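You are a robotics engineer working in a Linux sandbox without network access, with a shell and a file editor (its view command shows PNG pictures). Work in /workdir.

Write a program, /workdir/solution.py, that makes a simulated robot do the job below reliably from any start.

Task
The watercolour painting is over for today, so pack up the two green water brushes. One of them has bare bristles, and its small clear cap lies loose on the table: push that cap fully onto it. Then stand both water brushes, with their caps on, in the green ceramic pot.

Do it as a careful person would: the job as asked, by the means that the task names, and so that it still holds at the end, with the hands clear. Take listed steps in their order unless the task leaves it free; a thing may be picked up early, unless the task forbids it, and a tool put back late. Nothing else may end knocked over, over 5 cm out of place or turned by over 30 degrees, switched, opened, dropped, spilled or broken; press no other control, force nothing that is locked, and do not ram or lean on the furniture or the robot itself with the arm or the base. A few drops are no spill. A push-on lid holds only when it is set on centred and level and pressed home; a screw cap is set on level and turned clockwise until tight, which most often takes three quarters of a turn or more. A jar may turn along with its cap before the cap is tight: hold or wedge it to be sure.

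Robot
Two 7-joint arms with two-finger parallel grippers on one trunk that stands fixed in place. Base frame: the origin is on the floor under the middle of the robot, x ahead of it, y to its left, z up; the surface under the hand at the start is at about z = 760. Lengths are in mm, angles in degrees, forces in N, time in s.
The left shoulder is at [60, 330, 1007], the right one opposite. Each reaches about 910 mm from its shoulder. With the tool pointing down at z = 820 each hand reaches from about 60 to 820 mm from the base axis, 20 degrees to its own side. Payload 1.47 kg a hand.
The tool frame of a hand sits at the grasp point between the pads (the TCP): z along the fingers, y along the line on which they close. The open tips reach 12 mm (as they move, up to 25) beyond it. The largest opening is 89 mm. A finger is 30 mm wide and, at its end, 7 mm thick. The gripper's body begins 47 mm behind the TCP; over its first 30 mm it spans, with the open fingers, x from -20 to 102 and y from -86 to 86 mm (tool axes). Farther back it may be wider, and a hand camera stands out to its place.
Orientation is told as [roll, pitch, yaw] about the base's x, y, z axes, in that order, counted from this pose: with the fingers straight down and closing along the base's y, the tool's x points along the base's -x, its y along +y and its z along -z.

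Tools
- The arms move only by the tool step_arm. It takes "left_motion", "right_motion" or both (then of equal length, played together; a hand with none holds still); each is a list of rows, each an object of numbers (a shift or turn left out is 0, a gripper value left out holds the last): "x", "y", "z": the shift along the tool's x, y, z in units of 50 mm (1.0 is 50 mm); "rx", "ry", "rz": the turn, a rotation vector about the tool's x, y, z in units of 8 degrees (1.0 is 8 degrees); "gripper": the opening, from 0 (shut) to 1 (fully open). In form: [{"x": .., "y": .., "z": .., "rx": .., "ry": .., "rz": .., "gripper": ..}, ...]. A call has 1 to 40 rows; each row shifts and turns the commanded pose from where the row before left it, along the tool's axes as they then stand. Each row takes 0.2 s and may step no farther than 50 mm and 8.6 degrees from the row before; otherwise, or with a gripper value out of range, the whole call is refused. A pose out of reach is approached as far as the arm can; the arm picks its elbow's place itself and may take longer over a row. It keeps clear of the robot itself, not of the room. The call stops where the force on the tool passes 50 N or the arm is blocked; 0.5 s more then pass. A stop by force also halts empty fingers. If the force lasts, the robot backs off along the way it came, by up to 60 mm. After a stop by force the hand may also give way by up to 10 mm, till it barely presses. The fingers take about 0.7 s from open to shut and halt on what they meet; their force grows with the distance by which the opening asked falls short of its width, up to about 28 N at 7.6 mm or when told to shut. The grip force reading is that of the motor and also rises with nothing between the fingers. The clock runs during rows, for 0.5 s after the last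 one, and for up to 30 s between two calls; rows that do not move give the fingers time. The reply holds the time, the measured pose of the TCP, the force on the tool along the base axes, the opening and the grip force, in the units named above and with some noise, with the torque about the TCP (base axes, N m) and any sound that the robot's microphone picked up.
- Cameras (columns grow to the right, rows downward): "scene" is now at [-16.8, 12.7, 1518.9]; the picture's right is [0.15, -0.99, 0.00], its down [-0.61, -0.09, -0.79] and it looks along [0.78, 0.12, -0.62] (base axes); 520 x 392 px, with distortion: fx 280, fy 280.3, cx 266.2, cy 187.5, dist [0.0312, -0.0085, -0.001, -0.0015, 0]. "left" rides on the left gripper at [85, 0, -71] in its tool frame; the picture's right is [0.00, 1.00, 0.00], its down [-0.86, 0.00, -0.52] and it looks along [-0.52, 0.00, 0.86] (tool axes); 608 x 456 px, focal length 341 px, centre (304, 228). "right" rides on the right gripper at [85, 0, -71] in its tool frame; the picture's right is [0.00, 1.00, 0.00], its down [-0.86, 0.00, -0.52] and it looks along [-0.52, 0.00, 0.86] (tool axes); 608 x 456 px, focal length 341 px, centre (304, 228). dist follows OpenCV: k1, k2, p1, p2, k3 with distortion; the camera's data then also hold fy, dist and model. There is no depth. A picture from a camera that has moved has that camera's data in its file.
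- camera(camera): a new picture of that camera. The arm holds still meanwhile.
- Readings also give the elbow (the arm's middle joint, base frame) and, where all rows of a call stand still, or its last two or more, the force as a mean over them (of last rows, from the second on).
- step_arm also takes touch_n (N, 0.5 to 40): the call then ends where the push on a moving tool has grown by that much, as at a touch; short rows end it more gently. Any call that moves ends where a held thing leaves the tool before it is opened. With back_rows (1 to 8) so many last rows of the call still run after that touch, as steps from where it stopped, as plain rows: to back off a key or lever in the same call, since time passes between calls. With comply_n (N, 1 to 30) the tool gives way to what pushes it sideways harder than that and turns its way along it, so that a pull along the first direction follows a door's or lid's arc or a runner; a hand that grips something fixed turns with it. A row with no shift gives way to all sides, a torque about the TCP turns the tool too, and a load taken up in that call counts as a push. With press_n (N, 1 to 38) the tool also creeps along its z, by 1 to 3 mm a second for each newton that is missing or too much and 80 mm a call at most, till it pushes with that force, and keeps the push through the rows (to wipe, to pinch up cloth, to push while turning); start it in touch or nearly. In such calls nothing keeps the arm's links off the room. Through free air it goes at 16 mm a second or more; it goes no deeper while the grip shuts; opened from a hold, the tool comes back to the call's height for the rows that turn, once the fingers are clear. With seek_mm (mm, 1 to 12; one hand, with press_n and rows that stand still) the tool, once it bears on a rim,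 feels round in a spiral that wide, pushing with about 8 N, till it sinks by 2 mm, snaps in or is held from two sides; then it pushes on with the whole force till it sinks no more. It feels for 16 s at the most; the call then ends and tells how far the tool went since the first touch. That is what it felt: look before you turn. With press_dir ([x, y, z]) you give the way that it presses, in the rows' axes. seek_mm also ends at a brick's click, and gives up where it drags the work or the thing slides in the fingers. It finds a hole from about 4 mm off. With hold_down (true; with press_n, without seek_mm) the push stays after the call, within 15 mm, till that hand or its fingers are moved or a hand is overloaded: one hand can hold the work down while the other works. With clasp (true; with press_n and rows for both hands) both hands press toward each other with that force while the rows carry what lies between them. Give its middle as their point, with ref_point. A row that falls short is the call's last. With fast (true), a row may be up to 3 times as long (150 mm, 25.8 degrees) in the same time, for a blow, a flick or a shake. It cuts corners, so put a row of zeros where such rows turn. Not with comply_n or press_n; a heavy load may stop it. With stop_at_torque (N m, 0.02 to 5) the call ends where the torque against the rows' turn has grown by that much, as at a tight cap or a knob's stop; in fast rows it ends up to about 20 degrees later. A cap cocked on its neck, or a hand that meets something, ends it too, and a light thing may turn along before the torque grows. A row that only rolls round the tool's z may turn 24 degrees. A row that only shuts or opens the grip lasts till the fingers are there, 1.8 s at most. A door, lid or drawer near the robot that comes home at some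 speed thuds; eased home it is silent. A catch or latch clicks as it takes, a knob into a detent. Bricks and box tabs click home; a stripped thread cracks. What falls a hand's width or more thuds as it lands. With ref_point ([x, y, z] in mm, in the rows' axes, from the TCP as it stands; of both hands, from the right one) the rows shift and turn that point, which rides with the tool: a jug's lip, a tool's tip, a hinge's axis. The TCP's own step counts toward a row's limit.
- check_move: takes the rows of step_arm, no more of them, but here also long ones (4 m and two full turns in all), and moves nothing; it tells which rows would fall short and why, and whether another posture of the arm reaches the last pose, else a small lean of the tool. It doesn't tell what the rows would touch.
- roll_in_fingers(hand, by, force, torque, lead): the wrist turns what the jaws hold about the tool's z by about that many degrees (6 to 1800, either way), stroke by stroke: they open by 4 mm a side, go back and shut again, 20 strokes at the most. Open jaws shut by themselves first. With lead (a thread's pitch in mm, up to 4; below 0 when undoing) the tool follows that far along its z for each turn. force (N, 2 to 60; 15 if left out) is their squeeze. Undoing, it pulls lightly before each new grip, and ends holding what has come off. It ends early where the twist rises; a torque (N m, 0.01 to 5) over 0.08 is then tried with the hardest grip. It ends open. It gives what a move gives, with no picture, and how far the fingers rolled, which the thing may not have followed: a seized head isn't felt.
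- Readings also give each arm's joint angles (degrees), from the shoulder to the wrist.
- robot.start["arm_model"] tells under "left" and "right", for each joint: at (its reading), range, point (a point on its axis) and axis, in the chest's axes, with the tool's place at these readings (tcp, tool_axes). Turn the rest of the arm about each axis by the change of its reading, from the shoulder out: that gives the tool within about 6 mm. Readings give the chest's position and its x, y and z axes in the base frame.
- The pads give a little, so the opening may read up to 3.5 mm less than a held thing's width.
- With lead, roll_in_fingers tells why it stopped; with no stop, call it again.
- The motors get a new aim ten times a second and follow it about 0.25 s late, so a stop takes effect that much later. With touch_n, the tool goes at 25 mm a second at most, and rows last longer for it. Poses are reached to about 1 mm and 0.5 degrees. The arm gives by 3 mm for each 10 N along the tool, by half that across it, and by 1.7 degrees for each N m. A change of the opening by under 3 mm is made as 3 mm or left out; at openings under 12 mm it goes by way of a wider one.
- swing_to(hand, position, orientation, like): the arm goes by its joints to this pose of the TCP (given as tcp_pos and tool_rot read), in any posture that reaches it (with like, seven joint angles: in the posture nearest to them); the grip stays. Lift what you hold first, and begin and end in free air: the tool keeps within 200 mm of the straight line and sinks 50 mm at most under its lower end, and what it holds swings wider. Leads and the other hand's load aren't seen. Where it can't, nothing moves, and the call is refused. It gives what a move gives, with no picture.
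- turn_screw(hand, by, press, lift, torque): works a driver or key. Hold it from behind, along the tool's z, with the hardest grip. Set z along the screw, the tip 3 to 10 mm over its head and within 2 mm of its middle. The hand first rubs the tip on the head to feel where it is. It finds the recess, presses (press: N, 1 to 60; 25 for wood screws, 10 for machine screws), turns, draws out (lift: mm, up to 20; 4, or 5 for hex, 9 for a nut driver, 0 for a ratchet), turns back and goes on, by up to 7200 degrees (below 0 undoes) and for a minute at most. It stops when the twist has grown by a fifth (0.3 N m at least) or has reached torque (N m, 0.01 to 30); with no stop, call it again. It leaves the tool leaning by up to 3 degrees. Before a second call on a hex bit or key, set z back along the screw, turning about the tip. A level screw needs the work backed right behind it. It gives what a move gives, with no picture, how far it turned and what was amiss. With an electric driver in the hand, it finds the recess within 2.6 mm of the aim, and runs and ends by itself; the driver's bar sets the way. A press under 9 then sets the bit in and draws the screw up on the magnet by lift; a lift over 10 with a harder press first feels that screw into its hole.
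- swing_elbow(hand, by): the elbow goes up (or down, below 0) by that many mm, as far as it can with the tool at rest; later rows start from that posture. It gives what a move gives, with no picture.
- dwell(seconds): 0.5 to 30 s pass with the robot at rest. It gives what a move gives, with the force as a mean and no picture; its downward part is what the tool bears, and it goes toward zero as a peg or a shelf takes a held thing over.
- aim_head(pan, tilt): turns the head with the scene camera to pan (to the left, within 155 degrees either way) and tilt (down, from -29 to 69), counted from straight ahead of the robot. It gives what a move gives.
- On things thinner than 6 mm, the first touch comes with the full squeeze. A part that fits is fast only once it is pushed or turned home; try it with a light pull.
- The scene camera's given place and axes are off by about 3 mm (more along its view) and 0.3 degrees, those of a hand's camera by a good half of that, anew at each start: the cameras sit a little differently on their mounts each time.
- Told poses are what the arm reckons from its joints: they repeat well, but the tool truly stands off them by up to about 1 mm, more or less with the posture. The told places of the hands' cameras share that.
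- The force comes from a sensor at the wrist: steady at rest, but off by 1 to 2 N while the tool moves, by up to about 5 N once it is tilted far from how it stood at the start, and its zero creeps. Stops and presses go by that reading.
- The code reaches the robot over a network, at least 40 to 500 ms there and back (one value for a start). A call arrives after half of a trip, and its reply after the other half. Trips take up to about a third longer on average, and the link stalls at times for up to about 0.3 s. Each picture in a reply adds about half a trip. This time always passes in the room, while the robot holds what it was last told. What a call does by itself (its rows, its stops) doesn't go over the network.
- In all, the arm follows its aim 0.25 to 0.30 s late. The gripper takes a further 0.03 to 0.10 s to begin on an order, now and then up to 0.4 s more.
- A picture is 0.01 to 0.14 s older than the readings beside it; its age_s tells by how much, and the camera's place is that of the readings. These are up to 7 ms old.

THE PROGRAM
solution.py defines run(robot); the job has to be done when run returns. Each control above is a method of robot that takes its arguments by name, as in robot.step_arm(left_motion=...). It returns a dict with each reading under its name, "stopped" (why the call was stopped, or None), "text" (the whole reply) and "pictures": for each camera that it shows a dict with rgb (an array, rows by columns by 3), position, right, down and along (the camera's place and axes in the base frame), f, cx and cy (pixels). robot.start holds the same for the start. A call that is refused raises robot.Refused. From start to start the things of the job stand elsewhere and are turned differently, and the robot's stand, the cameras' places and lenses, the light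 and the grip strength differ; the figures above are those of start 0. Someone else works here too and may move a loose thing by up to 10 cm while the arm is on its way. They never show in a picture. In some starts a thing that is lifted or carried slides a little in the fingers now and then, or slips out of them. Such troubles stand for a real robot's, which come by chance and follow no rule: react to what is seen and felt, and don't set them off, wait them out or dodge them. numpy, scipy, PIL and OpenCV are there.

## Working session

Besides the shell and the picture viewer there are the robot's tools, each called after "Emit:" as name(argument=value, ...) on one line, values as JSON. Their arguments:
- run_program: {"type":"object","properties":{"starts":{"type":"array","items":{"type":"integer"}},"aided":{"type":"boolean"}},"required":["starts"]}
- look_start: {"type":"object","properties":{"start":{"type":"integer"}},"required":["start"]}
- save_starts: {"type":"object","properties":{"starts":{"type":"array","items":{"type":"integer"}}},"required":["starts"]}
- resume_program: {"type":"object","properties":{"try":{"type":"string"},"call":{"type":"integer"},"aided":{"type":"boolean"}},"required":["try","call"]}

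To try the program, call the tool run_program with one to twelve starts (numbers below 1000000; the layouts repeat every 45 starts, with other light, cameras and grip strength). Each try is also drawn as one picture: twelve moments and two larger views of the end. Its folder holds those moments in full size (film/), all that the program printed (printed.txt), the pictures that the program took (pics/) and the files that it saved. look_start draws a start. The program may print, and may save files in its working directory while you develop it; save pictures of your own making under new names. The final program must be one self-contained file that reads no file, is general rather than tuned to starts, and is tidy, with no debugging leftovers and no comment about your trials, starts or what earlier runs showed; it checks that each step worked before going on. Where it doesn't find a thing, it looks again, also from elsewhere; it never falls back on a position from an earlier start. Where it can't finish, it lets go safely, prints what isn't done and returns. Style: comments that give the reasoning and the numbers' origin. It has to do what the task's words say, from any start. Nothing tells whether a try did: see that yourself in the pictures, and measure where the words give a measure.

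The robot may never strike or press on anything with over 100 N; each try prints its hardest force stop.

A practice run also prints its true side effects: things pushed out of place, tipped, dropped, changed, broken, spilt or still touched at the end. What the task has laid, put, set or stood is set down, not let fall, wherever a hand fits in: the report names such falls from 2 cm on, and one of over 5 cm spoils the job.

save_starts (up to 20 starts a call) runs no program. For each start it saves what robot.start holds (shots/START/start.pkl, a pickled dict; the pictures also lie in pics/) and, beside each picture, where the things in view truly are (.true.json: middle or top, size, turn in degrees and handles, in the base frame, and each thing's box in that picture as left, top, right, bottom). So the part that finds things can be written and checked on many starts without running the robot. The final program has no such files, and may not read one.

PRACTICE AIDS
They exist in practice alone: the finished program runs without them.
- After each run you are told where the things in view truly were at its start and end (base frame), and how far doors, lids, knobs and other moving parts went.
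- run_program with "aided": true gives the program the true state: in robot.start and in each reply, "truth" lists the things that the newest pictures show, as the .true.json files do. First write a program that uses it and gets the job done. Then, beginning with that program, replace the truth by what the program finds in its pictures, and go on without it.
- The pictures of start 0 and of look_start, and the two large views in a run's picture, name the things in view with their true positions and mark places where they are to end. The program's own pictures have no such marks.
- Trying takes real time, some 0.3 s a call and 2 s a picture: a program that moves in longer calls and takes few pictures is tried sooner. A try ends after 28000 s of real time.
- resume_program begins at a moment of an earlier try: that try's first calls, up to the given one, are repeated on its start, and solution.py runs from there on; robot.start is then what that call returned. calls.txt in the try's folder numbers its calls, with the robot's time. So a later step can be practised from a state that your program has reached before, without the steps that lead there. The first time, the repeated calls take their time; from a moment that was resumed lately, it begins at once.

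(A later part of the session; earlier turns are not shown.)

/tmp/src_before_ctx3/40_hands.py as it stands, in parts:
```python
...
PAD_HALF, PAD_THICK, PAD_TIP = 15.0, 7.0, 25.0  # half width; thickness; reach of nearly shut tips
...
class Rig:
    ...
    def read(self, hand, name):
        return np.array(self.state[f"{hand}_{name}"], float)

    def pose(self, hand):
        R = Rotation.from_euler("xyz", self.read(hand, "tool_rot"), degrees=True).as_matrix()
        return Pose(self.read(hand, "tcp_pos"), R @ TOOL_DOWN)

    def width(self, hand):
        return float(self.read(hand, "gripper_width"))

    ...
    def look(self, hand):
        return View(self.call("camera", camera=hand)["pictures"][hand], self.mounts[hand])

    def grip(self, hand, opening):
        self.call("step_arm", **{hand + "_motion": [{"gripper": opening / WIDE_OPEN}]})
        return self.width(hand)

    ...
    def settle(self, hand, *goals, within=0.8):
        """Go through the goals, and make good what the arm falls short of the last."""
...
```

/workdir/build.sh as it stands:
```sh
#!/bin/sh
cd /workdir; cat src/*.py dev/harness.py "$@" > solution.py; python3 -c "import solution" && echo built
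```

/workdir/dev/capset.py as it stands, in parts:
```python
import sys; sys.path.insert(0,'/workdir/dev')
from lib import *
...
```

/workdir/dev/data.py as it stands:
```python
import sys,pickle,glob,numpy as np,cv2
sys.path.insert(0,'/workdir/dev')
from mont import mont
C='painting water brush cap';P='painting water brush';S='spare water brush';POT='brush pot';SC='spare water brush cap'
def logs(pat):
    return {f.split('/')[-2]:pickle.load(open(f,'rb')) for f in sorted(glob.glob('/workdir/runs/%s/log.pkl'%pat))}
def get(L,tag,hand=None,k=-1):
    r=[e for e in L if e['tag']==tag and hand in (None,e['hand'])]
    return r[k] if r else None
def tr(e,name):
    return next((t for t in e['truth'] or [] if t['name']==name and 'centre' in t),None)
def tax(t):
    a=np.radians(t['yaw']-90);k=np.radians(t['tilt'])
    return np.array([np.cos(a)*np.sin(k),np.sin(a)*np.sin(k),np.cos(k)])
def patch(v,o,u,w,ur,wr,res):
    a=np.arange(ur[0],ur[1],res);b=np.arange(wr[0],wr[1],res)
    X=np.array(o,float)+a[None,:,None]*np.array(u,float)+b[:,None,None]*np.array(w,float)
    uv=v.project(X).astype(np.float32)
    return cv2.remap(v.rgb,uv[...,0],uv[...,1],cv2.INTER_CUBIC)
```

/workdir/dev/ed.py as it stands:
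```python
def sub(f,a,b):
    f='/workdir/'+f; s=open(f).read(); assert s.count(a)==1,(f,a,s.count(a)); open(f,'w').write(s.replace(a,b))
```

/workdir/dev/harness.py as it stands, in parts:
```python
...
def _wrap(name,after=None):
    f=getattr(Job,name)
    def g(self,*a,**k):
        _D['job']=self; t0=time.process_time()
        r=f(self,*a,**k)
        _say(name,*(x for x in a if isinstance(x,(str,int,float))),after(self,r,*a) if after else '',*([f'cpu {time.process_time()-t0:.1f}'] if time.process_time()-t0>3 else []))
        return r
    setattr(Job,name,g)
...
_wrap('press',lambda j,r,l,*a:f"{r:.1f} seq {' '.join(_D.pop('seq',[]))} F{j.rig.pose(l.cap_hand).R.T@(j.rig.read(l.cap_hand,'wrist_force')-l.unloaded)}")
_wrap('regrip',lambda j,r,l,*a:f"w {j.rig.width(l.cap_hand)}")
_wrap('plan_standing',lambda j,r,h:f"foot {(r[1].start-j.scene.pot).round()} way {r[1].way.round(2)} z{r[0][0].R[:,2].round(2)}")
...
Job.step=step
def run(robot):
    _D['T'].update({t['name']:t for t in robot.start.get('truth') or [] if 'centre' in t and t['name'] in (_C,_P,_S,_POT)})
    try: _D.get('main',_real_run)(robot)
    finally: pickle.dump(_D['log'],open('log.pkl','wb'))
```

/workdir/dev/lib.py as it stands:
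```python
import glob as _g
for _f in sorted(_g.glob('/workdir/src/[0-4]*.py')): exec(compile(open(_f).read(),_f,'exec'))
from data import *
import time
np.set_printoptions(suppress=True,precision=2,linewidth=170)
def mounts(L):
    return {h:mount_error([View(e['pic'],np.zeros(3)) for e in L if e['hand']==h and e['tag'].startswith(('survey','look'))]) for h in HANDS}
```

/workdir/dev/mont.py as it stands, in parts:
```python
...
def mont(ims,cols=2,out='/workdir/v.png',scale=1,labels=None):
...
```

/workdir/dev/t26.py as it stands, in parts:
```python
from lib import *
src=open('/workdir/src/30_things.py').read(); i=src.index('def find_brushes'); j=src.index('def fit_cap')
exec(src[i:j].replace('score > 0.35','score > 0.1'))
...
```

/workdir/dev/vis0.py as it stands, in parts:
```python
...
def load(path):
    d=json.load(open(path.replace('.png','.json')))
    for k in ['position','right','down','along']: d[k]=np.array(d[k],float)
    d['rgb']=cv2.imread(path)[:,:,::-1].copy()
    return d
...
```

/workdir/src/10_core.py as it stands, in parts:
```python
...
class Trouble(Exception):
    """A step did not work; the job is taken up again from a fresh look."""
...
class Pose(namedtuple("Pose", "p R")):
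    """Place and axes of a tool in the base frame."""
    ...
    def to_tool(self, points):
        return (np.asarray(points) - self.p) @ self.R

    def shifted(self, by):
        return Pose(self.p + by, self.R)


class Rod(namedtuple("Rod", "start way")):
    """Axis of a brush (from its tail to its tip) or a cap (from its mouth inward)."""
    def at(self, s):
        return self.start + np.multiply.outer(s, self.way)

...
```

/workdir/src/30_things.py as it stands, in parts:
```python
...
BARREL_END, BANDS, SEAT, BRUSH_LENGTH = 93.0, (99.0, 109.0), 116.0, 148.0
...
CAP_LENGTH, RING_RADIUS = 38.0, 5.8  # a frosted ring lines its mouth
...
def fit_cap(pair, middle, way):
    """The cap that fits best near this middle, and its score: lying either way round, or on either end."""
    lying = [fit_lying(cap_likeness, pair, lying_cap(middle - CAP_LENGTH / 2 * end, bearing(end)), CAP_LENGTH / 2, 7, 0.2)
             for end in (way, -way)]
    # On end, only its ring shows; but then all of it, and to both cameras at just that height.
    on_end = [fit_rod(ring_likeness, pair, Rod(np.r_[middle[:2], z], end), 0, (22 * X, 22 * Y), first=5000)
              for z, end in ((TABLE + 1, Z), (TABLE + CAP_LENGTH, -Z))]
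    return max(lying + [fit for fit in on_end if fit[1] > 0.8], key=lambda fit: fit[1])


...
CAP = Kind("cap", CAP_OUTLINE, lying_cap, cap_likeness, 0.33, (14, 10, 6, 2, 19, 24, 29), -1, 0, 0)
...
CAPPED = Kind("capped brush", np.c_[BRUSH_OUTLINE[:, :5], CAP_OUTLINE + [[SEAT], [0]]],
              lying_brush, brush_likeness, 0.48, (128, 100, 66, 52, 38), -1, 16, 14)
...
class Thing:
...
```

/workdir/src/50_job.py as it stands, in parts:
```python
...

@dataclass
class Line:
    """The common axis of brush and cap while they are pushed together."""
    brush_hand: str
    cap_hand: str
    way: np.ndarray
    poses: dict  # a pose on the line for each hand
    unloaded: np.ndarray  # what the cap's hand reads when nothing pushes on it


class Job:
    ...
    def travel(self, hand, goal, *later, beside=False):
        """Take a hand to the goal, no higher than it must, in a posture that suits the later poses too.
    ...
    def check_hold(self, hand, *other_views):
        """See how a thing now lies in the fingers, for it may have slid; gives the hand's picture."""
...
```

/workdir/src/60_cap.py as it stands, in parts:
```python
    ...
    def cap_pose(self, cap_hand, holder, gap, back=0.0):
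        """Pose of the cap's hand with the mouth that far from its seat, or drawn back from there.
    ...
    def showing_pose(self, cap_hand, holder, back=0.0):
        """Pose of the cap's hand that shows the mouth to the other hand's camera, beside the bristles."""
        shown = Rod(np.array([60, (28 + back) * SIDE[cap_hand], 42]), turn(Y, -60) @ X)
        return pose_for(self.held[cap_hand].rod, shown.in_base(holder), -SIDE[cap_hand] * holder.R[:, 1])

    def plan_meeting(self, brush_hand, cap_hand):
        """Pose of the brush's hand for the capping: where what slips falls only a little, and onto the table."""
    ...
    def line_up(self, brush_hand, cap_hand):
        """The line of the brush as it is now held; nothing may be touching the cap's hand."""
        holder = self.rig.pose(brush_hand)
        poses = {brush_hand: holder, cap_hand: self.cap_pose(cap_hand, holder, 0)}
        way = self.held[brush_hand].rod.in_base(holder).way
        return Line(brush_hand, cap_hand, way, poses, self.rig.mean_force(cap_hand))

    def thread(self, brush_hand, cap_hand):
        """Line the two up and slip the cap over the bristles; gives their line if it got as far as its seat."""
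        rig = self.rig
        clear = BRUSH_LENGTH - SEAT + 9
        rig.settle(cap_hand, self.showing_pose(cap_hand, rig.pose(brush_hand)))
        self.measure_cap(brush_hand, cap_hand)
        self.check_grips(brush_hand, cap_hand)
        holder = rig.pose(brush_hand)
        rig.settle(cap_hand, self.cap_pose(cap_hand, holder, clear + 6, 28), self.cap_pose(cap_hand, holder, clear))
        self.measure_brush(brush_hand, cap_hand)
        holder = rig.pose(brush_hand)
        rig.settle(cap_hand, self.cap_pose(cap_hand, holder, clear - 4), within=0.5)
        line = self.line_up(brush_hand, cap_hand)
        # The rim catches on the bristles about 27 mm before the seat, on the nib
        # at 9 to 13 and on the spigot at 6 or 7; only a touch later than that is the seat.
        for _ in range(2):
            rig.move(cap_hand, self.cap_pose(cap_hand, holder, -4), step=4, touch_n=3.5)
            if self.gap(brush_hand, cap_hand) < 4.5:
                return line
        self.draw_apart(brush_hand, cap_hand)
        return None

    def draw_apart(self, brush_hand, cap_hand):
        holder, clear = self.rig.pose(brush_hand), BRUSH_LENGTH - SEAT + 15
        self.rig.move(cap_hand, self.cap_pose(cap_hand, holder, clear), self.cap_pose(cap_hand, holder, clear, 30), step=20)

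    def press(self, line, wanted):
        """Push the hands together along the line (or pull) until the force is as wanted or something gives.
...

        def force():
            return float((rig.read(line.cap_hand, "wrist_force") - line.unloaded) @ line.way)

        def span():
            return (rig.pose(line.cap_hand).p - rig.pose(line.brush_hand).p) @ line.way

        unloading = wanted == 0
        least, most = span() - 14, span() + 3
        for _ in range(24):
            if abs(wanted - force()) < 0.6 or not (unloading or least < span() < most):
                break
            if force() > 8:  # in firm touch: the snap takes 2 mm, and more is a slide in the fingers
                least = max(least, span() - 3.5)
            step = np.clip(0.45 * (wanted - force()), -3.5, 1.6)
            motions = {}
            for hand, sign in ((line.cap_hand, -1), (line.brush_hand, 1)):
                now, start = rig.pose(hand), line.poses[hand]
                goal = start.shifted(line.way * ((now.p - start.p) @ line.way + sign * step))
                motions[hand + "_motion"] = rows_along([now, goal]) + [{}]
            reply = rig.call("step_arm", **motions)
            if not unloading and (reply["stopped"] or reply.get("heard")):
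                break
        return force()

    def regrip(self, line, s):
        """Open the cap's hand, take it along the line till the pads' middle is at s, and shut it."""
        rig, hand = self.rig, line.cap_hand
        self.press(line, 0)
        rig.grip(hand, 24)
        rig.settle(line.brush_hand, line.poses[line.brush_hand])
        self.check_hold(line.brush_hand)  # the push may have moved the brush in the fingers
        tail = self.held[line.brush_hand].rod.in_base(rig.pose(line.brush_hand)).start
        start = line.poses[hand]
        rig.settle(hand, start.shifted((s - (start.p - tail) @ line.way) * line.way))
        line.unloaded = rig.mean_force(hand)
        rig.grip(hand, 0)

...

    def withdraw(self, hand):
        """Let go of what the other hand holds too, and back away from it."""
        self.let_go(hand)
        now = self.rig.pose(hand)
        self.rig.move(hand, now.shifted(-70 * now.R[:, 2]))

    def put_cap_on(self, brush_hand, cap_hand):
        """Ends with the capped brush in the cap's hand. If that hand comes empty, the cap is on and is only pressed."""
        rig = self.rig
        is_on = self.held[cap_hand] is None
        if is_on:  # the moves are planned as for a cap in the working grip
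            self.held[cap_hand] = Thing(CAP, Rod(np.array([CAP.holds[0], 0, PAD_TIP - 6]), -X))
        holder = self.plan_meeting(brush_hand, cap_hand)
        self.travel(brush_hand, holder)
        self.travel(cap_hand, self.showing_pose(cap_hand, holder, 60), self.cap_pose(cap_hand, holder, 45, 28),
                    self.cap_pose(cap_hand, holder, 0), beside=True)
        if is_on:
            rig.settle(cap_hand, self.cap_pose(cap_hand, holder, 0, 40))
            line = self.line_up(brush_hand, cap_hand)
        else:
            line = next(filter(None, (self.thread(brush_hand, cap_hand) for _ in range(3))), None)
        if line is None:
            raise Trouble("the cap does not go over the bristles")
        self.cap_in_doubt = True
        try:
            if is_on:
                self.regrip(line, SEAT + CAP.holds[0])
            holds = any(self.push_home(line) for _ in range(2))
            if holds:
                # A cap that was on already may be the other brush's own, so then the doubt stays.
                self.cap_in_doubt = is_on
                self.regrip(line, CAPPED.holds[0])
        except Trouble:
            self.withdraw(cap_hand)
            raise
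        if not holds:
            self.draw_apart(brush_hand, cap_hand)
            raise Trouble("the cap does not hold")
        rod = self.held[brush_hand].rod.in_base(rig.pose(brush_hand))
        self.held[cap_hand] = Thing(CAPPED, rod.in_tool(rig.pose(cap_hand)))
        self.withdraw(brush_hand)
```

```bash
cd /workdir; python3 - <<'EOF'
import sys; sys.path.insert(0,'dev')
from ed import sub
sub('src/30_things.py','if fit[1] > 0.8]','if fit[1] > 0.9]')
sub('dev/harness.py','''def run(robot):
''','''def run(robot):
    if 'arm_model' not in robot.start:
        s0=pickle.load(open('/workdir/shots/0/start.pkl','rb')); print('arm model borrowed')
        robot.start.update({k:v for k,v in s0.items() if k not in robot.start})
''')
EOF
./build.sh; cut -c1-150 runs/018_start105/trace.txt | head -16; sed -n '56,72p' runs/018_start105/calls.txt | tr '\n' ';'
```

```text
built
[24 45] survey {'left': array([ 0.19, -0.77, -1.  ]), 'right': array([0.16, 0.79, 2.03])} pot [396.66 113.69 860.  ] ['bare brush [792.5  30.3 764.4] 
[28 55] inspect [809.  98. 765.] ['bare brush [ 652.3 -254.8  764.4] [-0.01  1.    0.05]', 'bare brush [779.2 210.3 764.4] [-0.98 -0.17  0.05]', 'cap 
[28 55] CAP [750.0, 180.0, 765.0] -112.0 93
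[28 55] plan_grasp left cap cost 5.5 proper False [ 2.  -0.  20.8] z[ 0.13 -0.05 -0.99]
[37 69] feel_down left early 0.3
[41 72] check_hold left cap c[-15.8  -0.1  19.9] w[-1.   -0.   -0.07] 12.4 true[-16.1  -0.2  20.2][-1.    0.02 -0.09] [0.77]
[42 76] STOP stopped in row 10 (left hand): the held thing left the tool; the commanded pose is now the measured one
[42 76] TROUBLE the left arm was stopped: stopped in row 10 (left hand): the held thing left the tool; the commanded pose is now the measured one
[49 87] inspect [731. 126. 810.] ['bare brush [ 652.3 -254.8  764.4] [-0.01  1.    0.05]', 'capped brush [778.6 212.  764.4] [-0.98 -0.19  0.05]']
[49 87] CAP [751.0, 180.0, 810.0] -111.0 93
[49 87] plan_grasp left cap cost 5.2 proper False [ 2.  -0.  20.8] z[ 0.13 -0.05 -0.99]
[56 98] feel_down left early 0.1
[60 102] TROUBLE the fingers missed the cap
[67 112] inspect [804.  92. 810.] ['bare brush [ 652.3 -254.8  764.4] [-0.01  1.    0.05]', 'capped brush [778.6 212.  764.4] [-0.98 -0.19  0.05]']
[67 112] CAP [751.0, 180.0, 810.0] -111.0 93
[67 112] plan_grasp left cap cost 5.2 proper False [ 2.  -0.  20.8] z[ 0.13 -0.05 -0.99]
56 72.6 s camera;57 73.3 s check_move;58 76.1 s step_arm;59 77.7 s step_arm;60 78.0 s check_move;61 80.6 s step_arm;62 82.0 s step_arm;63 82.2 s check_move;64 84.0 s step_arm;65 84.2 s camera;66 84.6 s check_move;67 86.8 s step_arm;68 87.1 s camera;69 88.9 s check_move;70 91.1 s step_arm;71 92.4 s step_arm;72 92.7 s camera;
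```

Emit:
resume_program(try="018_start105", call=68)

```text
start 105: the program ran to its end; ended at 1116 s after 736 calls; force stops 0; side effects: none; picture: runs/020_start105/film.png
truly, at the start (base frame, mm): painting water brush middle [652.0, -182.0, 768.0], turned -179.0 degrees; brush pot top [396.0, 114.0, 767.0], turned 59.0 degrees; spare water brush middle [705.0, 197.0, 768.0], turned -79.0 degrees; brush pot middle [396.0, 114.0, 810.0], turned 59.0 degrees; black gesso jar lid middle [669.0, 270.0, 814.0], turned 5.0 degrees; spare water brush cap middle [646.0, 185.0, 771.0], turned -79.0 degrees; black gesso jar middle [669.0, 270.0, 789.0], turned 5.0 degrees; stamped watercolour card middle [667.0, -9.0, 760.0], its own corners [[584.0, 87.0, 760.0], [593.0, -131.0, 760.0], [722.0, -125.0, 760.0], [794.0, 96.0, 760.0]], 100% lying open; upper clip handle middle [712.0, 235.0, 770.0], turned to -0.0 degrees (shut 0.0, open 24.0); heat tool switch middle [719.0, 375.0, 804.0], slid to 0.0 (shut 0.0, open 8.0); wide letter clip middle [715.0, 231.0, 764.0], turned -142.0 degrees; heat tool middle [722.0, 411.0, 782.0], turned 86.0 degrees; painting water brush cap middle [750.0, 180.0, 765.0], turned -112.0 degrees
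truly, at the end (base frame, mm): painting water brush middle [387.0, 119.0, 830.0], turned -126.0 degrees; spare water brush middle [391.0, 139.0, 840.0], turned -19.0 degrees; flat gesso brush middle [659.0, 534.0, 765.0], turned -2.0 degrees; white art board middle [660.0, -500.0, 761.0], turned -3.0 degrees; heat tool cord middle [695.0, 540.0, 767.0]; black ink pad lid middle [660.0, -720.0, 774.0], turned -94.0 degrees; black ink pad middle [660.0, -720.0, 767.0], turned -94.0 degrees; heat tool middle [722.0, 411.0, 782.0], turned 86.0 degrees; black gesso jar lid middle [669.0, 270.0, 814.0], turned 5.0 degrees; quarter sheet of kitchen paper middle [725.0, -345.0, 760.0], its own corners [[663.0, -298.0, 760.0], [678.0, -407.0, 760.0], [787.0, -392.0, 760.0], [772.0, -283.0, 760.0]], 100% lying open; black gesso jar middle [669.0, 270.0, 789.0], turned 5.0 degrees; spare water brush cap middle [384.0, 152.0, 898.0], turned -19.0 degrees; painting water brush cap middle [364.0, 144.0, 880.0], turned -147.0 degrees; peony rubber stamp middle [840.0, -575.0, 771.0], turned -95.0 degrees; sprig rubber stamp middle [830.0, -470.0, 771.0], turned -86.0 degrees
truly, parts that move: upper clip handle turns from 0 (shut) to 24 (open) degrees: -0 at the start, -0 to -0 on the way, -0 at the end; heat tool switch slides from 0 (shut) to 8 (open) mm: 0 at the start, 0 to 0 on the way, 0 at the end; journal cover turns from 0 (shut) to 189 (open) degrees: -0 at the start, -0 to -0 on the way, -0 at the end
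Trying again: the cap does not hold.
Trying again: the cap has fallen off.
Trying again: the brush met something 13 mm above the pot's floor.
```

```bash
cd /workdir; python3 dev/sum.py '020*'; grep -E 'press|gap|regrip|measure_|tip_over|TROUBLE|HEARD|STOP' runs/020_start105/trace.txt | cut -c1-230 | head -60
```

```text
020_start105 caps(1.47,0.31) caps(0.35,0.41,0.31,0.38) caps(1.28,0.63) g0.0 g3.5! scap.63 scap.64 e0.7 h.96 e3.1 LAY caps(1.4,0.52,0.46) g0.0 g0.0 sbare.84 sbare.8 e0.3 h.92 scap.67 scap.63 e0.6 h.97 meet896. h.99 h.87 gap1.0 h.72 P7.6 h.89 P0.0 h.8 P2.5 h.88 P-0.2 
   173:TROUBLE the cap does not hold
   e5.0 LAY e9.5 LAY caps(1.42,0.57,0.48,0.46) caps(0.38,0.61,0.28,0.57) g0.0 g0.0 sbare.85 sbare.83 e0.1 h.93 scap.7 scap.62 e0.4 h.99 meet896. h.99 h.87 gap1.5 h.68 P15.4 h.88 P0.1 h.79 P23.5 h.9 SNAP 
   323:TROUBLE the cap has fallen off
   e6.4 LAY g5.4! sbare.67 sbare.69 e-0.1 h.63 e3.2 LAY g0.0 sbare.74 sbare.76 e0.3 h.85 meet897. h.83 h.65 P43.9 h.83 P-3.0 h.74 h.52 e0.3 POT1 g0.0 sbare.81 sbare.82 e0.0 h.9 meet896. h.86 h.63 P2.5 h.86 P-3.3 h.78 h.44 e12.8 
   528:TROUBLE the brush met something 13 mm above the pot's floor
   e0.3 LAY g0.0 sbare.71 sbare.71 e0.1 h.79 meet897. h.77 h.59 P39.0 h.73 P-3.4 h.68 h.51 e0.4 POT2
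[38 164] tip_over 
[102 273] measure_cap right left cap c[-2.2 -0.1 20.4] w[-0.99  0.    0.16] 12.4 [1.0]
[105 278] measure_brush right left bare brush c[ 6.6  0.1 18.2] w[ 1.    0.01 -0.04] 19.2 | cap c[-1.8  0.  20.4] w[-0.99  0.    0.16] 12.4 [0.84, 0.57]
[110 286] gap right left 1.0 F[-1.55 -0.38  0.62] w 19.2 12.4
[115 292] press 7 6.9 seq 4/1.0 6/0.4 8/0.6 6/0.5 7/0.3 F[-6.38  1.3   3.8 ]
[118 296] press 0 -0.2 seq 2/0.7 1/0.8 -0/1.4 F[ 0.78 -0.18  3.52]
[125 304] regrip 176.0 w 0.0
[132 313] press 44 7.6 seq 0/48.9 0/45.4 0/42.1 -0/38.9 2/37.3 6/37.2 8/37.0 F[-7.73  0.48  0.07]
[135 316] press 0 0.2 seq 3/37.5 1/37.9 0/39.3 F[-0.18  0.17  0.19]
[141 323] regrip 135.0 w 11.6
[143 325] press -3.6 0.0 seq -0/12.6 0/15.9 F[-0.02 -0.14 -0.1 ]
[149 333] press 7 6.6 seq -0/13.5 -0/9.9 3/9.4 6/9.4 6/9.6 7/9.5 F[-6.7  -0.34 -0.2 ]
[151 335] press 0 0.6 seq 2/10.1 1/9.9 F[-0.9  -0.45 -1.97]
[157 342] regrip 176.0 w 0.0
[162 347] press 44 2.5 seq -0/48.6 0/43.8 0/41.6 -0/38.8 2/37.2 F[-2.48  0.02  0.18]
[164 350] press 0 0.2 seq 1/37.7 0/38.4 F[-0.24 -0.16 -0.13]
[170 356] regrip 135.0 w 11.6
[172 359] press -3.6 -0.2 seq 0/12.8 -0/16.0 F[ 0.21  0.21 -0.03]
[173 361] TROUBLE the cap does not hold
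[233 470] measure_cap right left cap c[-3.4 -0.2 20.6] w[-1.   -0.    0.06] 12.4 [1.0]
[235 474] measure_brush right left bare brush c[ 8.9  0.1 18. ] w[ 1.   -0.01 -0.06] 19.2 | cap c[-3.4 -0.2 20.6] w[-1.   -0.    0.06] 12.4 [1.0, 0.58]
[240 483] gap right left 1.5 F[-0.36 -0.41 -0.21] w 19.2 12.4
[247 491] press 7 7.1 seq 3/1.4 6/1.3 6/1.6 6/1.5 8/1.4 6/1.3 7/1.2 F[-6.86  1.71  4.85]
[250 495] press 0 -0.2 seq 2/1.8 1/1.7 -0/1.7 F[ 0.46 -1.02  5.03]
[258 504] regrip 176.0 w 0.0
[268 516] press 44 15.4 seq 0/48.0 0/45.1 0/42.5 0/38.5 3/37.9 5/37.7 8/37.5 10/37.5 13/37.4 15/37.2 F[-15.54   1.14  -0.97]
[272 521] press 0 -0.5 seq 11/37.5 5/38.1 1/38.3 -0/38.9 F[ 0.49  0.22 -0.03]
[281 531] regrip 135.0 w 12.4
[282 532] press -3.6 0.1 seq 0/13.1 F[-0.16  0.14 -0.19]
[286 537] press 7 6.4 seq -0/10.3 3/9.6 6/9.7 6/9.7 F[-6.51  0.74 -0.7 ]
[288 540] press 0 0.1 seq 2/10.2 0/10.0 F[-0.21 -0.3  -1.08]
[294 546] regrip 176.0 w 0.0
[307 562] press 44 23.5 seq 0/47.4 0/44.1 -0/41.1 1/38.4 3/38.0 6/37.5 9/37.9 12/37.5 14/37.5 17/37.0 19/37.4 21/37.1 23/36.2 F[-23.6   -0.36  -0.85]
[312 568] press 0 0.1 seq 18/36.6 12/37.1 7/37.5 3/37.8 0/38.2 F[-0.07 -0.59 -0.16]
[318 574] HEARD snap
[321 578] regrip 135.0 w 0.0
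[323 581] TROUBLE the cap has fallen off
[376 686] press 0 0.0 seq  F[0. 0. 0.]
[382 693] regrip 130.0 w 12.4
[385 697] press 7 6.5 seq 3/2.0 6/1.6 7/1.8 F[-6.5  -0.36  0.36]
[388 700] press 0 -0.1 seq 3/2.1 -1/2.0 -0/1.7 F[ 0.09 -0.7   2.83]
[395 709] regrip 176.0 w 0.0
[415 732] press 44 43.9 seq 0/45.7 0/40.9 2/39.8 5/39.7 8/39.8 11/39.3 13/39.7 16/39.6 18/39.7 21/39.7 24/39.5 26/39.5 29/39.5 32/39.5 34/39.2 37/39.2 39/39.4 42/39.3 42/39.4 44/39.1 F[-43.91  -0.14   0.67]
[423 742] press 0 0.3 seq 38/39.5 33/39.4 27/39.2 21/39.7 16/39.1 10/39.6 4/39.7 0/39.9 F[-0.28 -0.1   0.27]
[429 748] regrip 135.0 w 12.0
[430 749] press -3.6 -3.0 seq -3/6.8 F[ 3.04  0.21 -1.21]
[431 750] press 0 -0.3 seq -0/6.8 F[ 0.34  0.32 -1.47]
[437 757] regrip 128 w 12.4
[474 843] press 0 0.0 seq  F[0. 0. 0.]
[480 850] regrip 130.0 w 13.2
[483 854] press 7 6.9 seq 4/0.6 6/0.6 7/0.6 F[-6.86  0.64 -0.3 ]
[485 856] press 0 0.3 seq 3/0.6 0/0.6 F[-0.28 -0.52 -0.87]
[491 863] regrip 176.0 w 0.0
[496 869] press 44 2.5 seq -0/48.2 0/44.6 -0/41.0 -0/37.8 2/36.9 F[-2.47  0.02 -0.24]
[498 872] press 0 -0.1 seq 2/37.2 -0/38.3 F[ 0.07 -0.31  0.03]
[507 882] regrip 135.0 w 12.4
[509 884] press -3.6 -3.3 seq -1/12.0 -3/12.0 F[ 3.26 -0.05 -1.93]
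[511 886] press 0 -0.5 seq -1/12.1 -0/11.7 F[ 0.49 -0.7  -3.43]
[517 894] regrip 128 w 13.2
[528 923] TROUBLE the brush met something 13 mm above the pot's floor
```

```bash
cd /workdir; sed -n '/^\[9[0-9] /,/^\[14[0-4] /p' runs/020_start105/trace.txt | grep -E 'check_hold|measure' | cut -c1-200; grep -E '^\[(31|32|5[12])[0-9] ' runs/020_start105/trace.txt | cut -c1-200;  cd dev; python3 - <<'EOF'
from lib import *
L=list(logs('020*').values())[0]
for e in L:
    if e['stack'][:2]==['check_hold','regrip'] and e['n']<180:
        b=Pose(*e['poses']['right']); c=Pose(*e['poses']['left']); print(e['n'],b.to_tool(c.p),e['held']['right'])
print([(e['n'],e['tag']) for e in L if 100<e['n']<150 or 310<e['n']<330 or 515<e['n']<530])
EOF
```

```text
[94 254] check_hold left cap c[-5.2  0.1 21.4] w[-0.99  0.    0.12] 12.4 [0.97]
[101 273] check_hold left cap c[-3.5 -0.1 22.1] w[-0.99  0.    0.16] 12.4 [0.99]
[102 273] check_hold right bare brush c[ 7.7  0.1 17.2] w[ 1.    0.01 -0.05] 19.2 [0.87, 0.81]
[102 273] measure_cap right left cap c[-2.2 -0.1 20.4] w[-0.99  0.    0.16] 12.4 [1.0]
[105 278] measure_brush right left bare brush c[ 6.6  0.1 18.2] w[ 1.    0.01 -0.04] 19.2 | cap c[-1.8  0.  20.4] w[-0.99  0.    0.16] 12.4 [0.84, 0.57]
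[121 298] check_hold right bare brush c[12.   0.2 11.7] w[ 1.    0.01 -0.03] 19.2 [0.72, 0.58]
[138 319] check_hold right bare brush c[11.5  0.1 11.7] w[ 1.    0.01 -0.03] 19.2 [0.89, 0.83]
[312 568] press 0 0.1 seq 18/36.6 12/37.1 7/37.5 3/37.8 0/38.2 F[-0.07 -0.59 -0.16]
[316 571] check_hold right bare brush c[ 8.8  0.1 17. ] w[ 1.   -0.01  0.06] 19.2 [0.9, 0.74]
[318 574] HEARD snap
[321 578] regrip 135.0 w 0.0
[323 581] TROUBLE the cap has fallen off
[325 587] park left 
[328 594] feel_down right early 6.4
[511 886] press 0 -0.5 seq -1/12.1 -0/11.7 F[ 0.49 -0.7  -3.43]
[514 889] check_hold right bare brush c[13.9  0.2 10.8] w[ 1.    0.   -0.06] 19.2 [0.78, 0.74]
[517 894] regrip 128 w 13.2
[519 896] plan_standing left foot [ 20.  17. -93.] way [-0.   -0.34  0.94] z[-0.67 -0.7  -0.26]
[520 903] park right 
[524 912] check_hold left capped brush c[48.5  3.6 23.5] w[-0.99  0.1   0.04] 13.2 [0.44, 0.34]
[527 921] feel_down left early 12.8
[528 923] TROUBLE the brush met something 13 mm above the pot's floor
[(101, 'check_hold'), (102, 'check_hold'), (105, 'measure_brush'), (121, 'check_hold'), (138, 'check_hold'), (316, 'check_hold'), (523, 'stand'), (524, 'check_hold')]
```

```bash
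cd /workdir; sed -n '/^\[22[0-9] /,/^\[32[0-3] /p' runs/020_start105/trace.txt | grep -E 'check_hold|measure' | cut -c1-160;  cd dev; python3 - <<'EOF'
from lib import *
L=list(logs('020*').values())[0]
E=[e for e in L if e['n'] in (235,253,254,275,276,277,290,291,316,524,523) ]
print([(e['n'],e['tag']) for e in L if 230<e['n']<320])
mont([e['pic']['rgb'][:400,130:480,::-1].copy() for e in E],4,labels=[f"{e['n']} {e['tag']}" for e in E])
EOF
```

```text
[226 454] check_hold left cap c[-3.3 -0.3 20. ] w[-1.   -0.    0.06] 12.4 [0.99]
[232 470] check_hold left cap c[-2.9 -0.2 20. ] w[-1.   -0.    0.06] 12.4 [0.99]
[233 470] check_hold right bare brush c[ 9.5  0.1 16.9] w[ 1.   -0.01 -0.05] 19.2 [0.87, 0.8]
[233 470] measure_cap right left cap c[-3.4 -0.2 20.6] w[-1.   -0.    0.06] 12.4 [1.0]
[235 474] measure_brush right left bare brush c[ 8.9  0.1 18. ] w[ 1.   -0.01 -0.06] 19.2 | cap c[-3.4 -0.2 20.6] w[-1.   -0.    0.06] 12.4 [1.0, 0.58]
[253 498] check_hold right bare brush c[14.   0.2 11.1] w[ 1.    0.01 -0.05] 19.2 [0.68, 0.56]
[276 524] check_hold right bare brush c[13.9  0.3 11.1] w[ 1.    0.   -0.05] 19.2 [0.88, 0.79]
[291 542] check_hold right bare brush c[13.8  0.2 11.1] w[ 1.    0.   -0.05] 19.2 [0.79, 0.74]
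[316 571] check_hold right bare brush c[ 8.8  0.1 17. ] w[ 1.   -0.01  0.06] 19.2 [0.9, 0.74]
[(232, 'check_hold'), (233, 'check_hold'), (235, 'measure_brush'), (253, 'check_hold'), (276, 'check_hold'), (291, 'check_hold'), (316, 'check_hold')]
```

View /workdir/v.png

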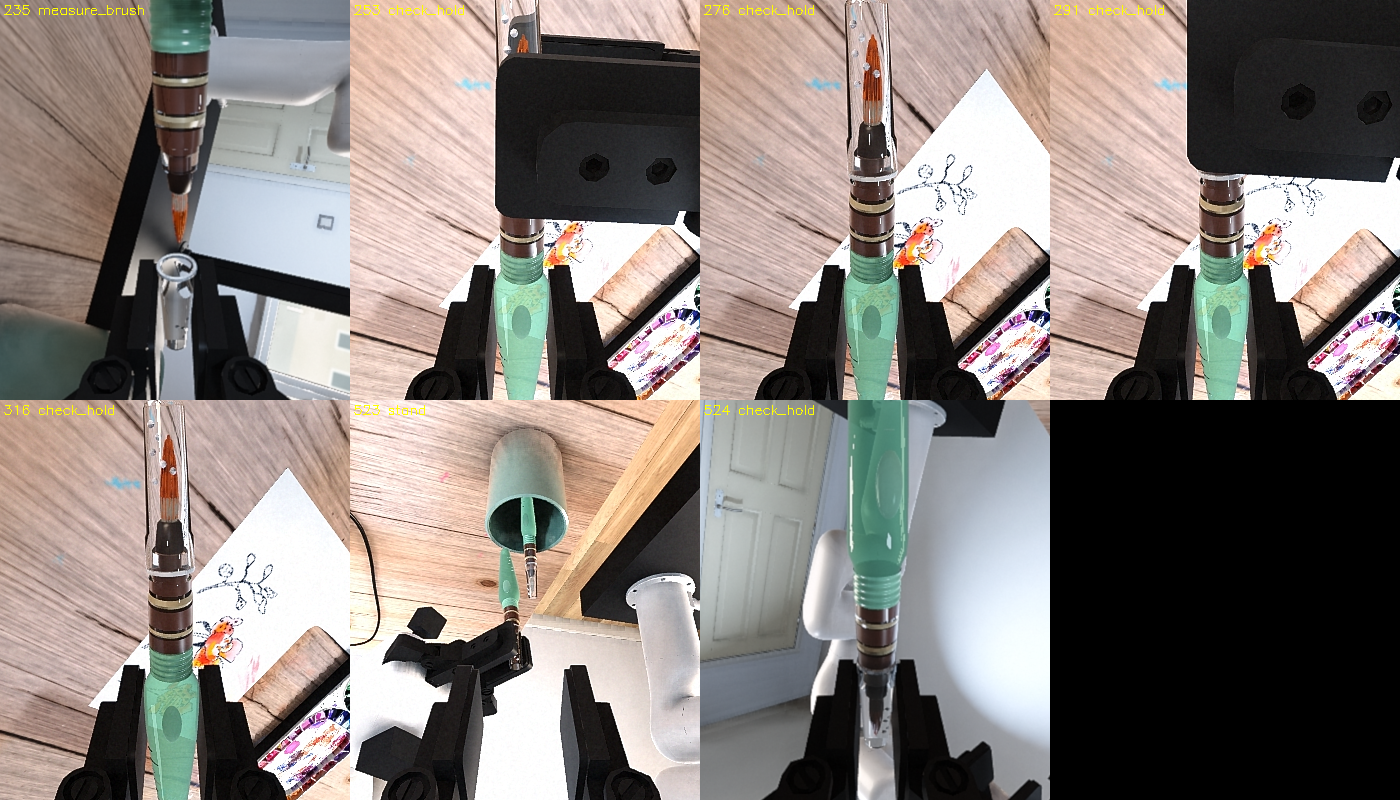

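```bash
cd /workdir; cat > /tmp/e7.py <<'EOF'
import sys,re; sys.path.insert(0,'/workdir/dev')
from ed import sub
def between(f,a,b,new):
    f='/workdir/'+f; s=open(f).read(); i=s.index(a); j=s.index(b,i) if b else len(s); open(f,'w').write(s[:i]+new+s[j:])
sub('src/60_cap.py','''        least, most = span() - 14, span() + 3
        for _ in range(24):''','''        least, most = span() - 20, span() + 3
        for _ in range(32):''')
sub('src/60_cap.py','''            if not unloading and (reply["stopped"] or reply.get("heard")):
                break
''','''            if not unloading and (reply["stopped"] or reply.get("heard")):
                line.snapped = "snap" in str(reply.get("heard"))
                break
''')
sub('src/50_job.py','''reads when nothing pushes on it
''','''reads when nothing pushes on it
    snapped: bool = False
''')
between('src/60_cap.py','    def regrip(self','    def withdraw(self','''    def regrip(self, brush_hand, cap_hand, s):
        """Open the cap's hand, take it along the brush till the pads' middle is at s, and shut it; gives the line."""
        rig = self.rig
        rig.grip(cap_hand, 32)  # wide enough to pass the end of a cocked cap
        self.check_hold(brush_hand, rig.look(cap_hand))  # a push may have moved the brush in the fingers
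        self.held[cap_hand] = cap_in_fingers(s - SEAT)
        goal = self.cap_pose(cap_hand, rig.pose(brush_hand), 0)
        abreast = goal.shifted(goal.to_tool(rig.pose(cap_hand).p)[0] * goal.R[:, 0])
        rig.settle(cap_hand, abreast, goal)
        line = self.line_up(brush_hand, cap_hand)
        rig.grip(cap_hand, 0)
        return line

    def push_home(self, brush_hand, cap_hand):
        """Seat the cap; tells whether it went home and then bears a light pull."""
        for last_try in (False, False, True):
            # A push fit takes up to about 35 N, which is also where the cap slides through the pads.
            # The edge of the shut fingers on its end can't slide, and lets the cap line itself up.
            line = self.regrip(brush_hand, cap_hand, SEAT + CAP_LENGTH + PAD_HALF + 7)
            firm = self.press(line, 44) > 37 or line.snapped  # the robot stops itself at 50 N
            self.press(line, 0)
            # A loose cap may jam and bear the pull too, so that test alone is only the last resort.
            if firm or last_try:
                # The pads keep clear of the collar; a seated cap bears 5 N at least.
                line = self.regrip(brush_hand, cap_hand, SEAT + PAD_HALF + 4)
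                if self.rig.width(cap_hand) < 5:
                    raise Trouble("the cap has come off")
                holds = self.press(line, -3.6) < -2.8
                self.press(line, 0 if holds else 5)
                if holds:
                    return True
        return False

''')
between('src/60_cap.py','    def put_cap_on(self',None,'''    def put_cap_on(self, brush_hand, cap_hand):
        """Ends with the capped brush in the cap's hand. If that hand comes empty, the cap is on and is only pressed."""
        rig = self.rig
        is_on = self.held[cap_hand] is None
        if is_on:  # the moves are planned as for a cap in the working grip
            self.held[cap_hand] = cap_in_fingers(CAP.holds[0])
        holder = self.plan_meeting(brush_hand, cap_hand)
        self.travel(brush_hand, holder)
        self.travel(cap_hand, self.showing_pose(cap_hand, holder, 60), self.cap_pose(cap_hand, holder, 45, 28),
                    self.cap_pose(cap_hand, holder, 0), beside=True)
        if is_on:
            rig.settle(cap_hand, self.cap_pose(cap_hand, holder, 45, 28))
        elif not any(self.thread(brush_hand, cap_hand) for _ in range(3)):
            raise Trouble("the cap does not go over the bristles")
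        self.cap_in_doubt = True
        try:
            holds = self.push_home(brush_hand, cap_hand)
            if holds:
                # A cap that was on already may be the other brush's own, so then the doubt stays.
                self.cap_in_doubt = is_on
                self.regrip(brush_hand, cap_hand, CAPPED.holds[0])
        except Trouble:
            self.withdraw(cap_hand)
            raise
        if not holds:
            self.draw_apart(brush_hand, cap_hand)
            raise Trouble("the cap does not hold")
        cap = self.held[cap_hand].rod
        self.held[cap_hand] = Thing(CAPPED, Rod(cap.at(-SEAT), cap.way))
        self.withdraw(brush_hand)

''')
sub('src/60_cap.py','''gives their line if it got as far as its seat."""''','''tells whether it got as far as its seat."""''')
sub('src/60_cap.py','''                return line
        self.draw_apart(brush_hand, cap_hand)
        return None
''','''                self.press(line, 7)  # enough to keep it there when the fingers open
                self.press(line, 0)
                return True
        self.draw_apart(brush_hand, cap_hand)
        return False
''')
sub('src/50_job.py','''@dataclass
class Line:''','''def cap_in_fingers(s):
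    """A cap that lies square in the fingers, 8 mm in from their tips, with the pads' middle at s."""
    return Thing(CAP, Rod(np.array([s, 0, PAD_TIP - 8]), -X))


@dataclass
class Line:''')
sub('dev/harness.py','''_wrap('regrip',lambda j,r,l,*a:f"w {j.rig.width(l.cap_hand)}")''','''_wrap('regrip',lambda j,r,*a:f"w {j.rig.width(r.cap_hand)}")''')
EOF
python3 /tmp/e7.py && ./build.sh; sed -n '/def thread/,/def regrip/p' src/60_cap.py
```

```text
built
    def thread(self, brush_hand, cap_hand):
        """Line the two up and slip the cap over the bristles; tells whether it got as far as its seat."""
        rig = self.rig
        clear = BRUSH_LENGTH - SEAT + 9
        rig.settle(cap_hand, self.showing_pose(cap_hand, rig.pose(brush_hand)))
        self.measure_cap(brush_hand, cap_hand)
        self.check_grips(brush_hand, cap_hand)
        holder = rig.pose(brush_hand)
        rig.settle(cap_hand, self.cap_pose(cap_hand, holder, clear + 6, 28), self.cap_pose(cap_hand, holder, clear))
        self.measure_brush(brush_hand, cap_hand)
        holder = rig.pose(brush_hand)
        rig.settle(cap_hand, self.cap_pose(cap_hand, holder, clear - 4), within=0.5)
        line = self.line_up(brush_hand, cap_hand)
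        # The rim catches on the bristles about 27 mm before the seat, on the nib
        # at 9 to 13 and on the spigot at 6 or 7; only a touch later than that is the seat.
        for _ in range(2):
            rig.move(cap_hand, self.cap_pose(cap_hand, holder, -4), step=4, touch_n=3.5)
            if self.gap(brush_hand, cap_hand) < 4.5:
                self.press(line, 7)  # enough to keep it there when the fingers open
                self.press(line, 0)
                return True
        self.draw_apart(brush_hand, cap_hand)
        return False

    def draw_apart(self, brush_hand, cap_hand):
        holder, clear = self.rig.pose(brush_hand), BRUSH_LENGTH - SEAT + 15
        self.rig.move(cap_hand, self.cap_pose(cap_hand, holder, clear), self.cap_pose(cap_hand, holder, clear, 30), step=20)

    def press(self, line, wanted):
        """Push the hands together along the line (or pull) until the force is as wanted or something gives.

        A wrist gives about 0.4 mm and 0.13 degrees for each newton, which would cock the cap;
        so the force goes up some 3 N at a time, and each step puts both hands back in line.
        Tells the force that was borne at the end.
        """
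        rig = self.rig

        def force():
            return float((rig.read(line.cap_hand, "wrist_force") - line.unloaded) @ line.way)

        def span():
            return (rig.pose(line.cap_hand).p - rig.pose(line.brush_hand).p) @ line.way

        unloading = wanted == 0
        least, most = span() - 20, span() + 3
        for _ in range(32):
            if abs(wanted - force()) < 0.6 or not (unloading or least < span() < most):
                break
            if force() > 8:  # in firm touch: the snap takes 2 mm, and more is a slide in the fingers
                least = max(least, span() - 3.5)
            step = np.clip(0.45 * (wanted - force()), -3.5, 1.6)
            motions = {}
            for hand, sign in ((line.cap_hand, -1), (line.brush_hand, 1)):
                now, start = rig.pose(hand), line.poses[hand]
                goal = start.shifted(line.way * ((now.p - start.p) @ line.way + sign * step))
                motions[hand + "_motion"] = rows_along([now, goal]) + [{}]
            reply = rig.call("step_arm", **motions)
            if not unloading and (reply["stopped"] or reply.get("heard")):
                line.snapped = "snap" in str(reply.get("heard"))
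                break
        return force()

    def regrip(self, brush_hand, cap_hand, s):
```

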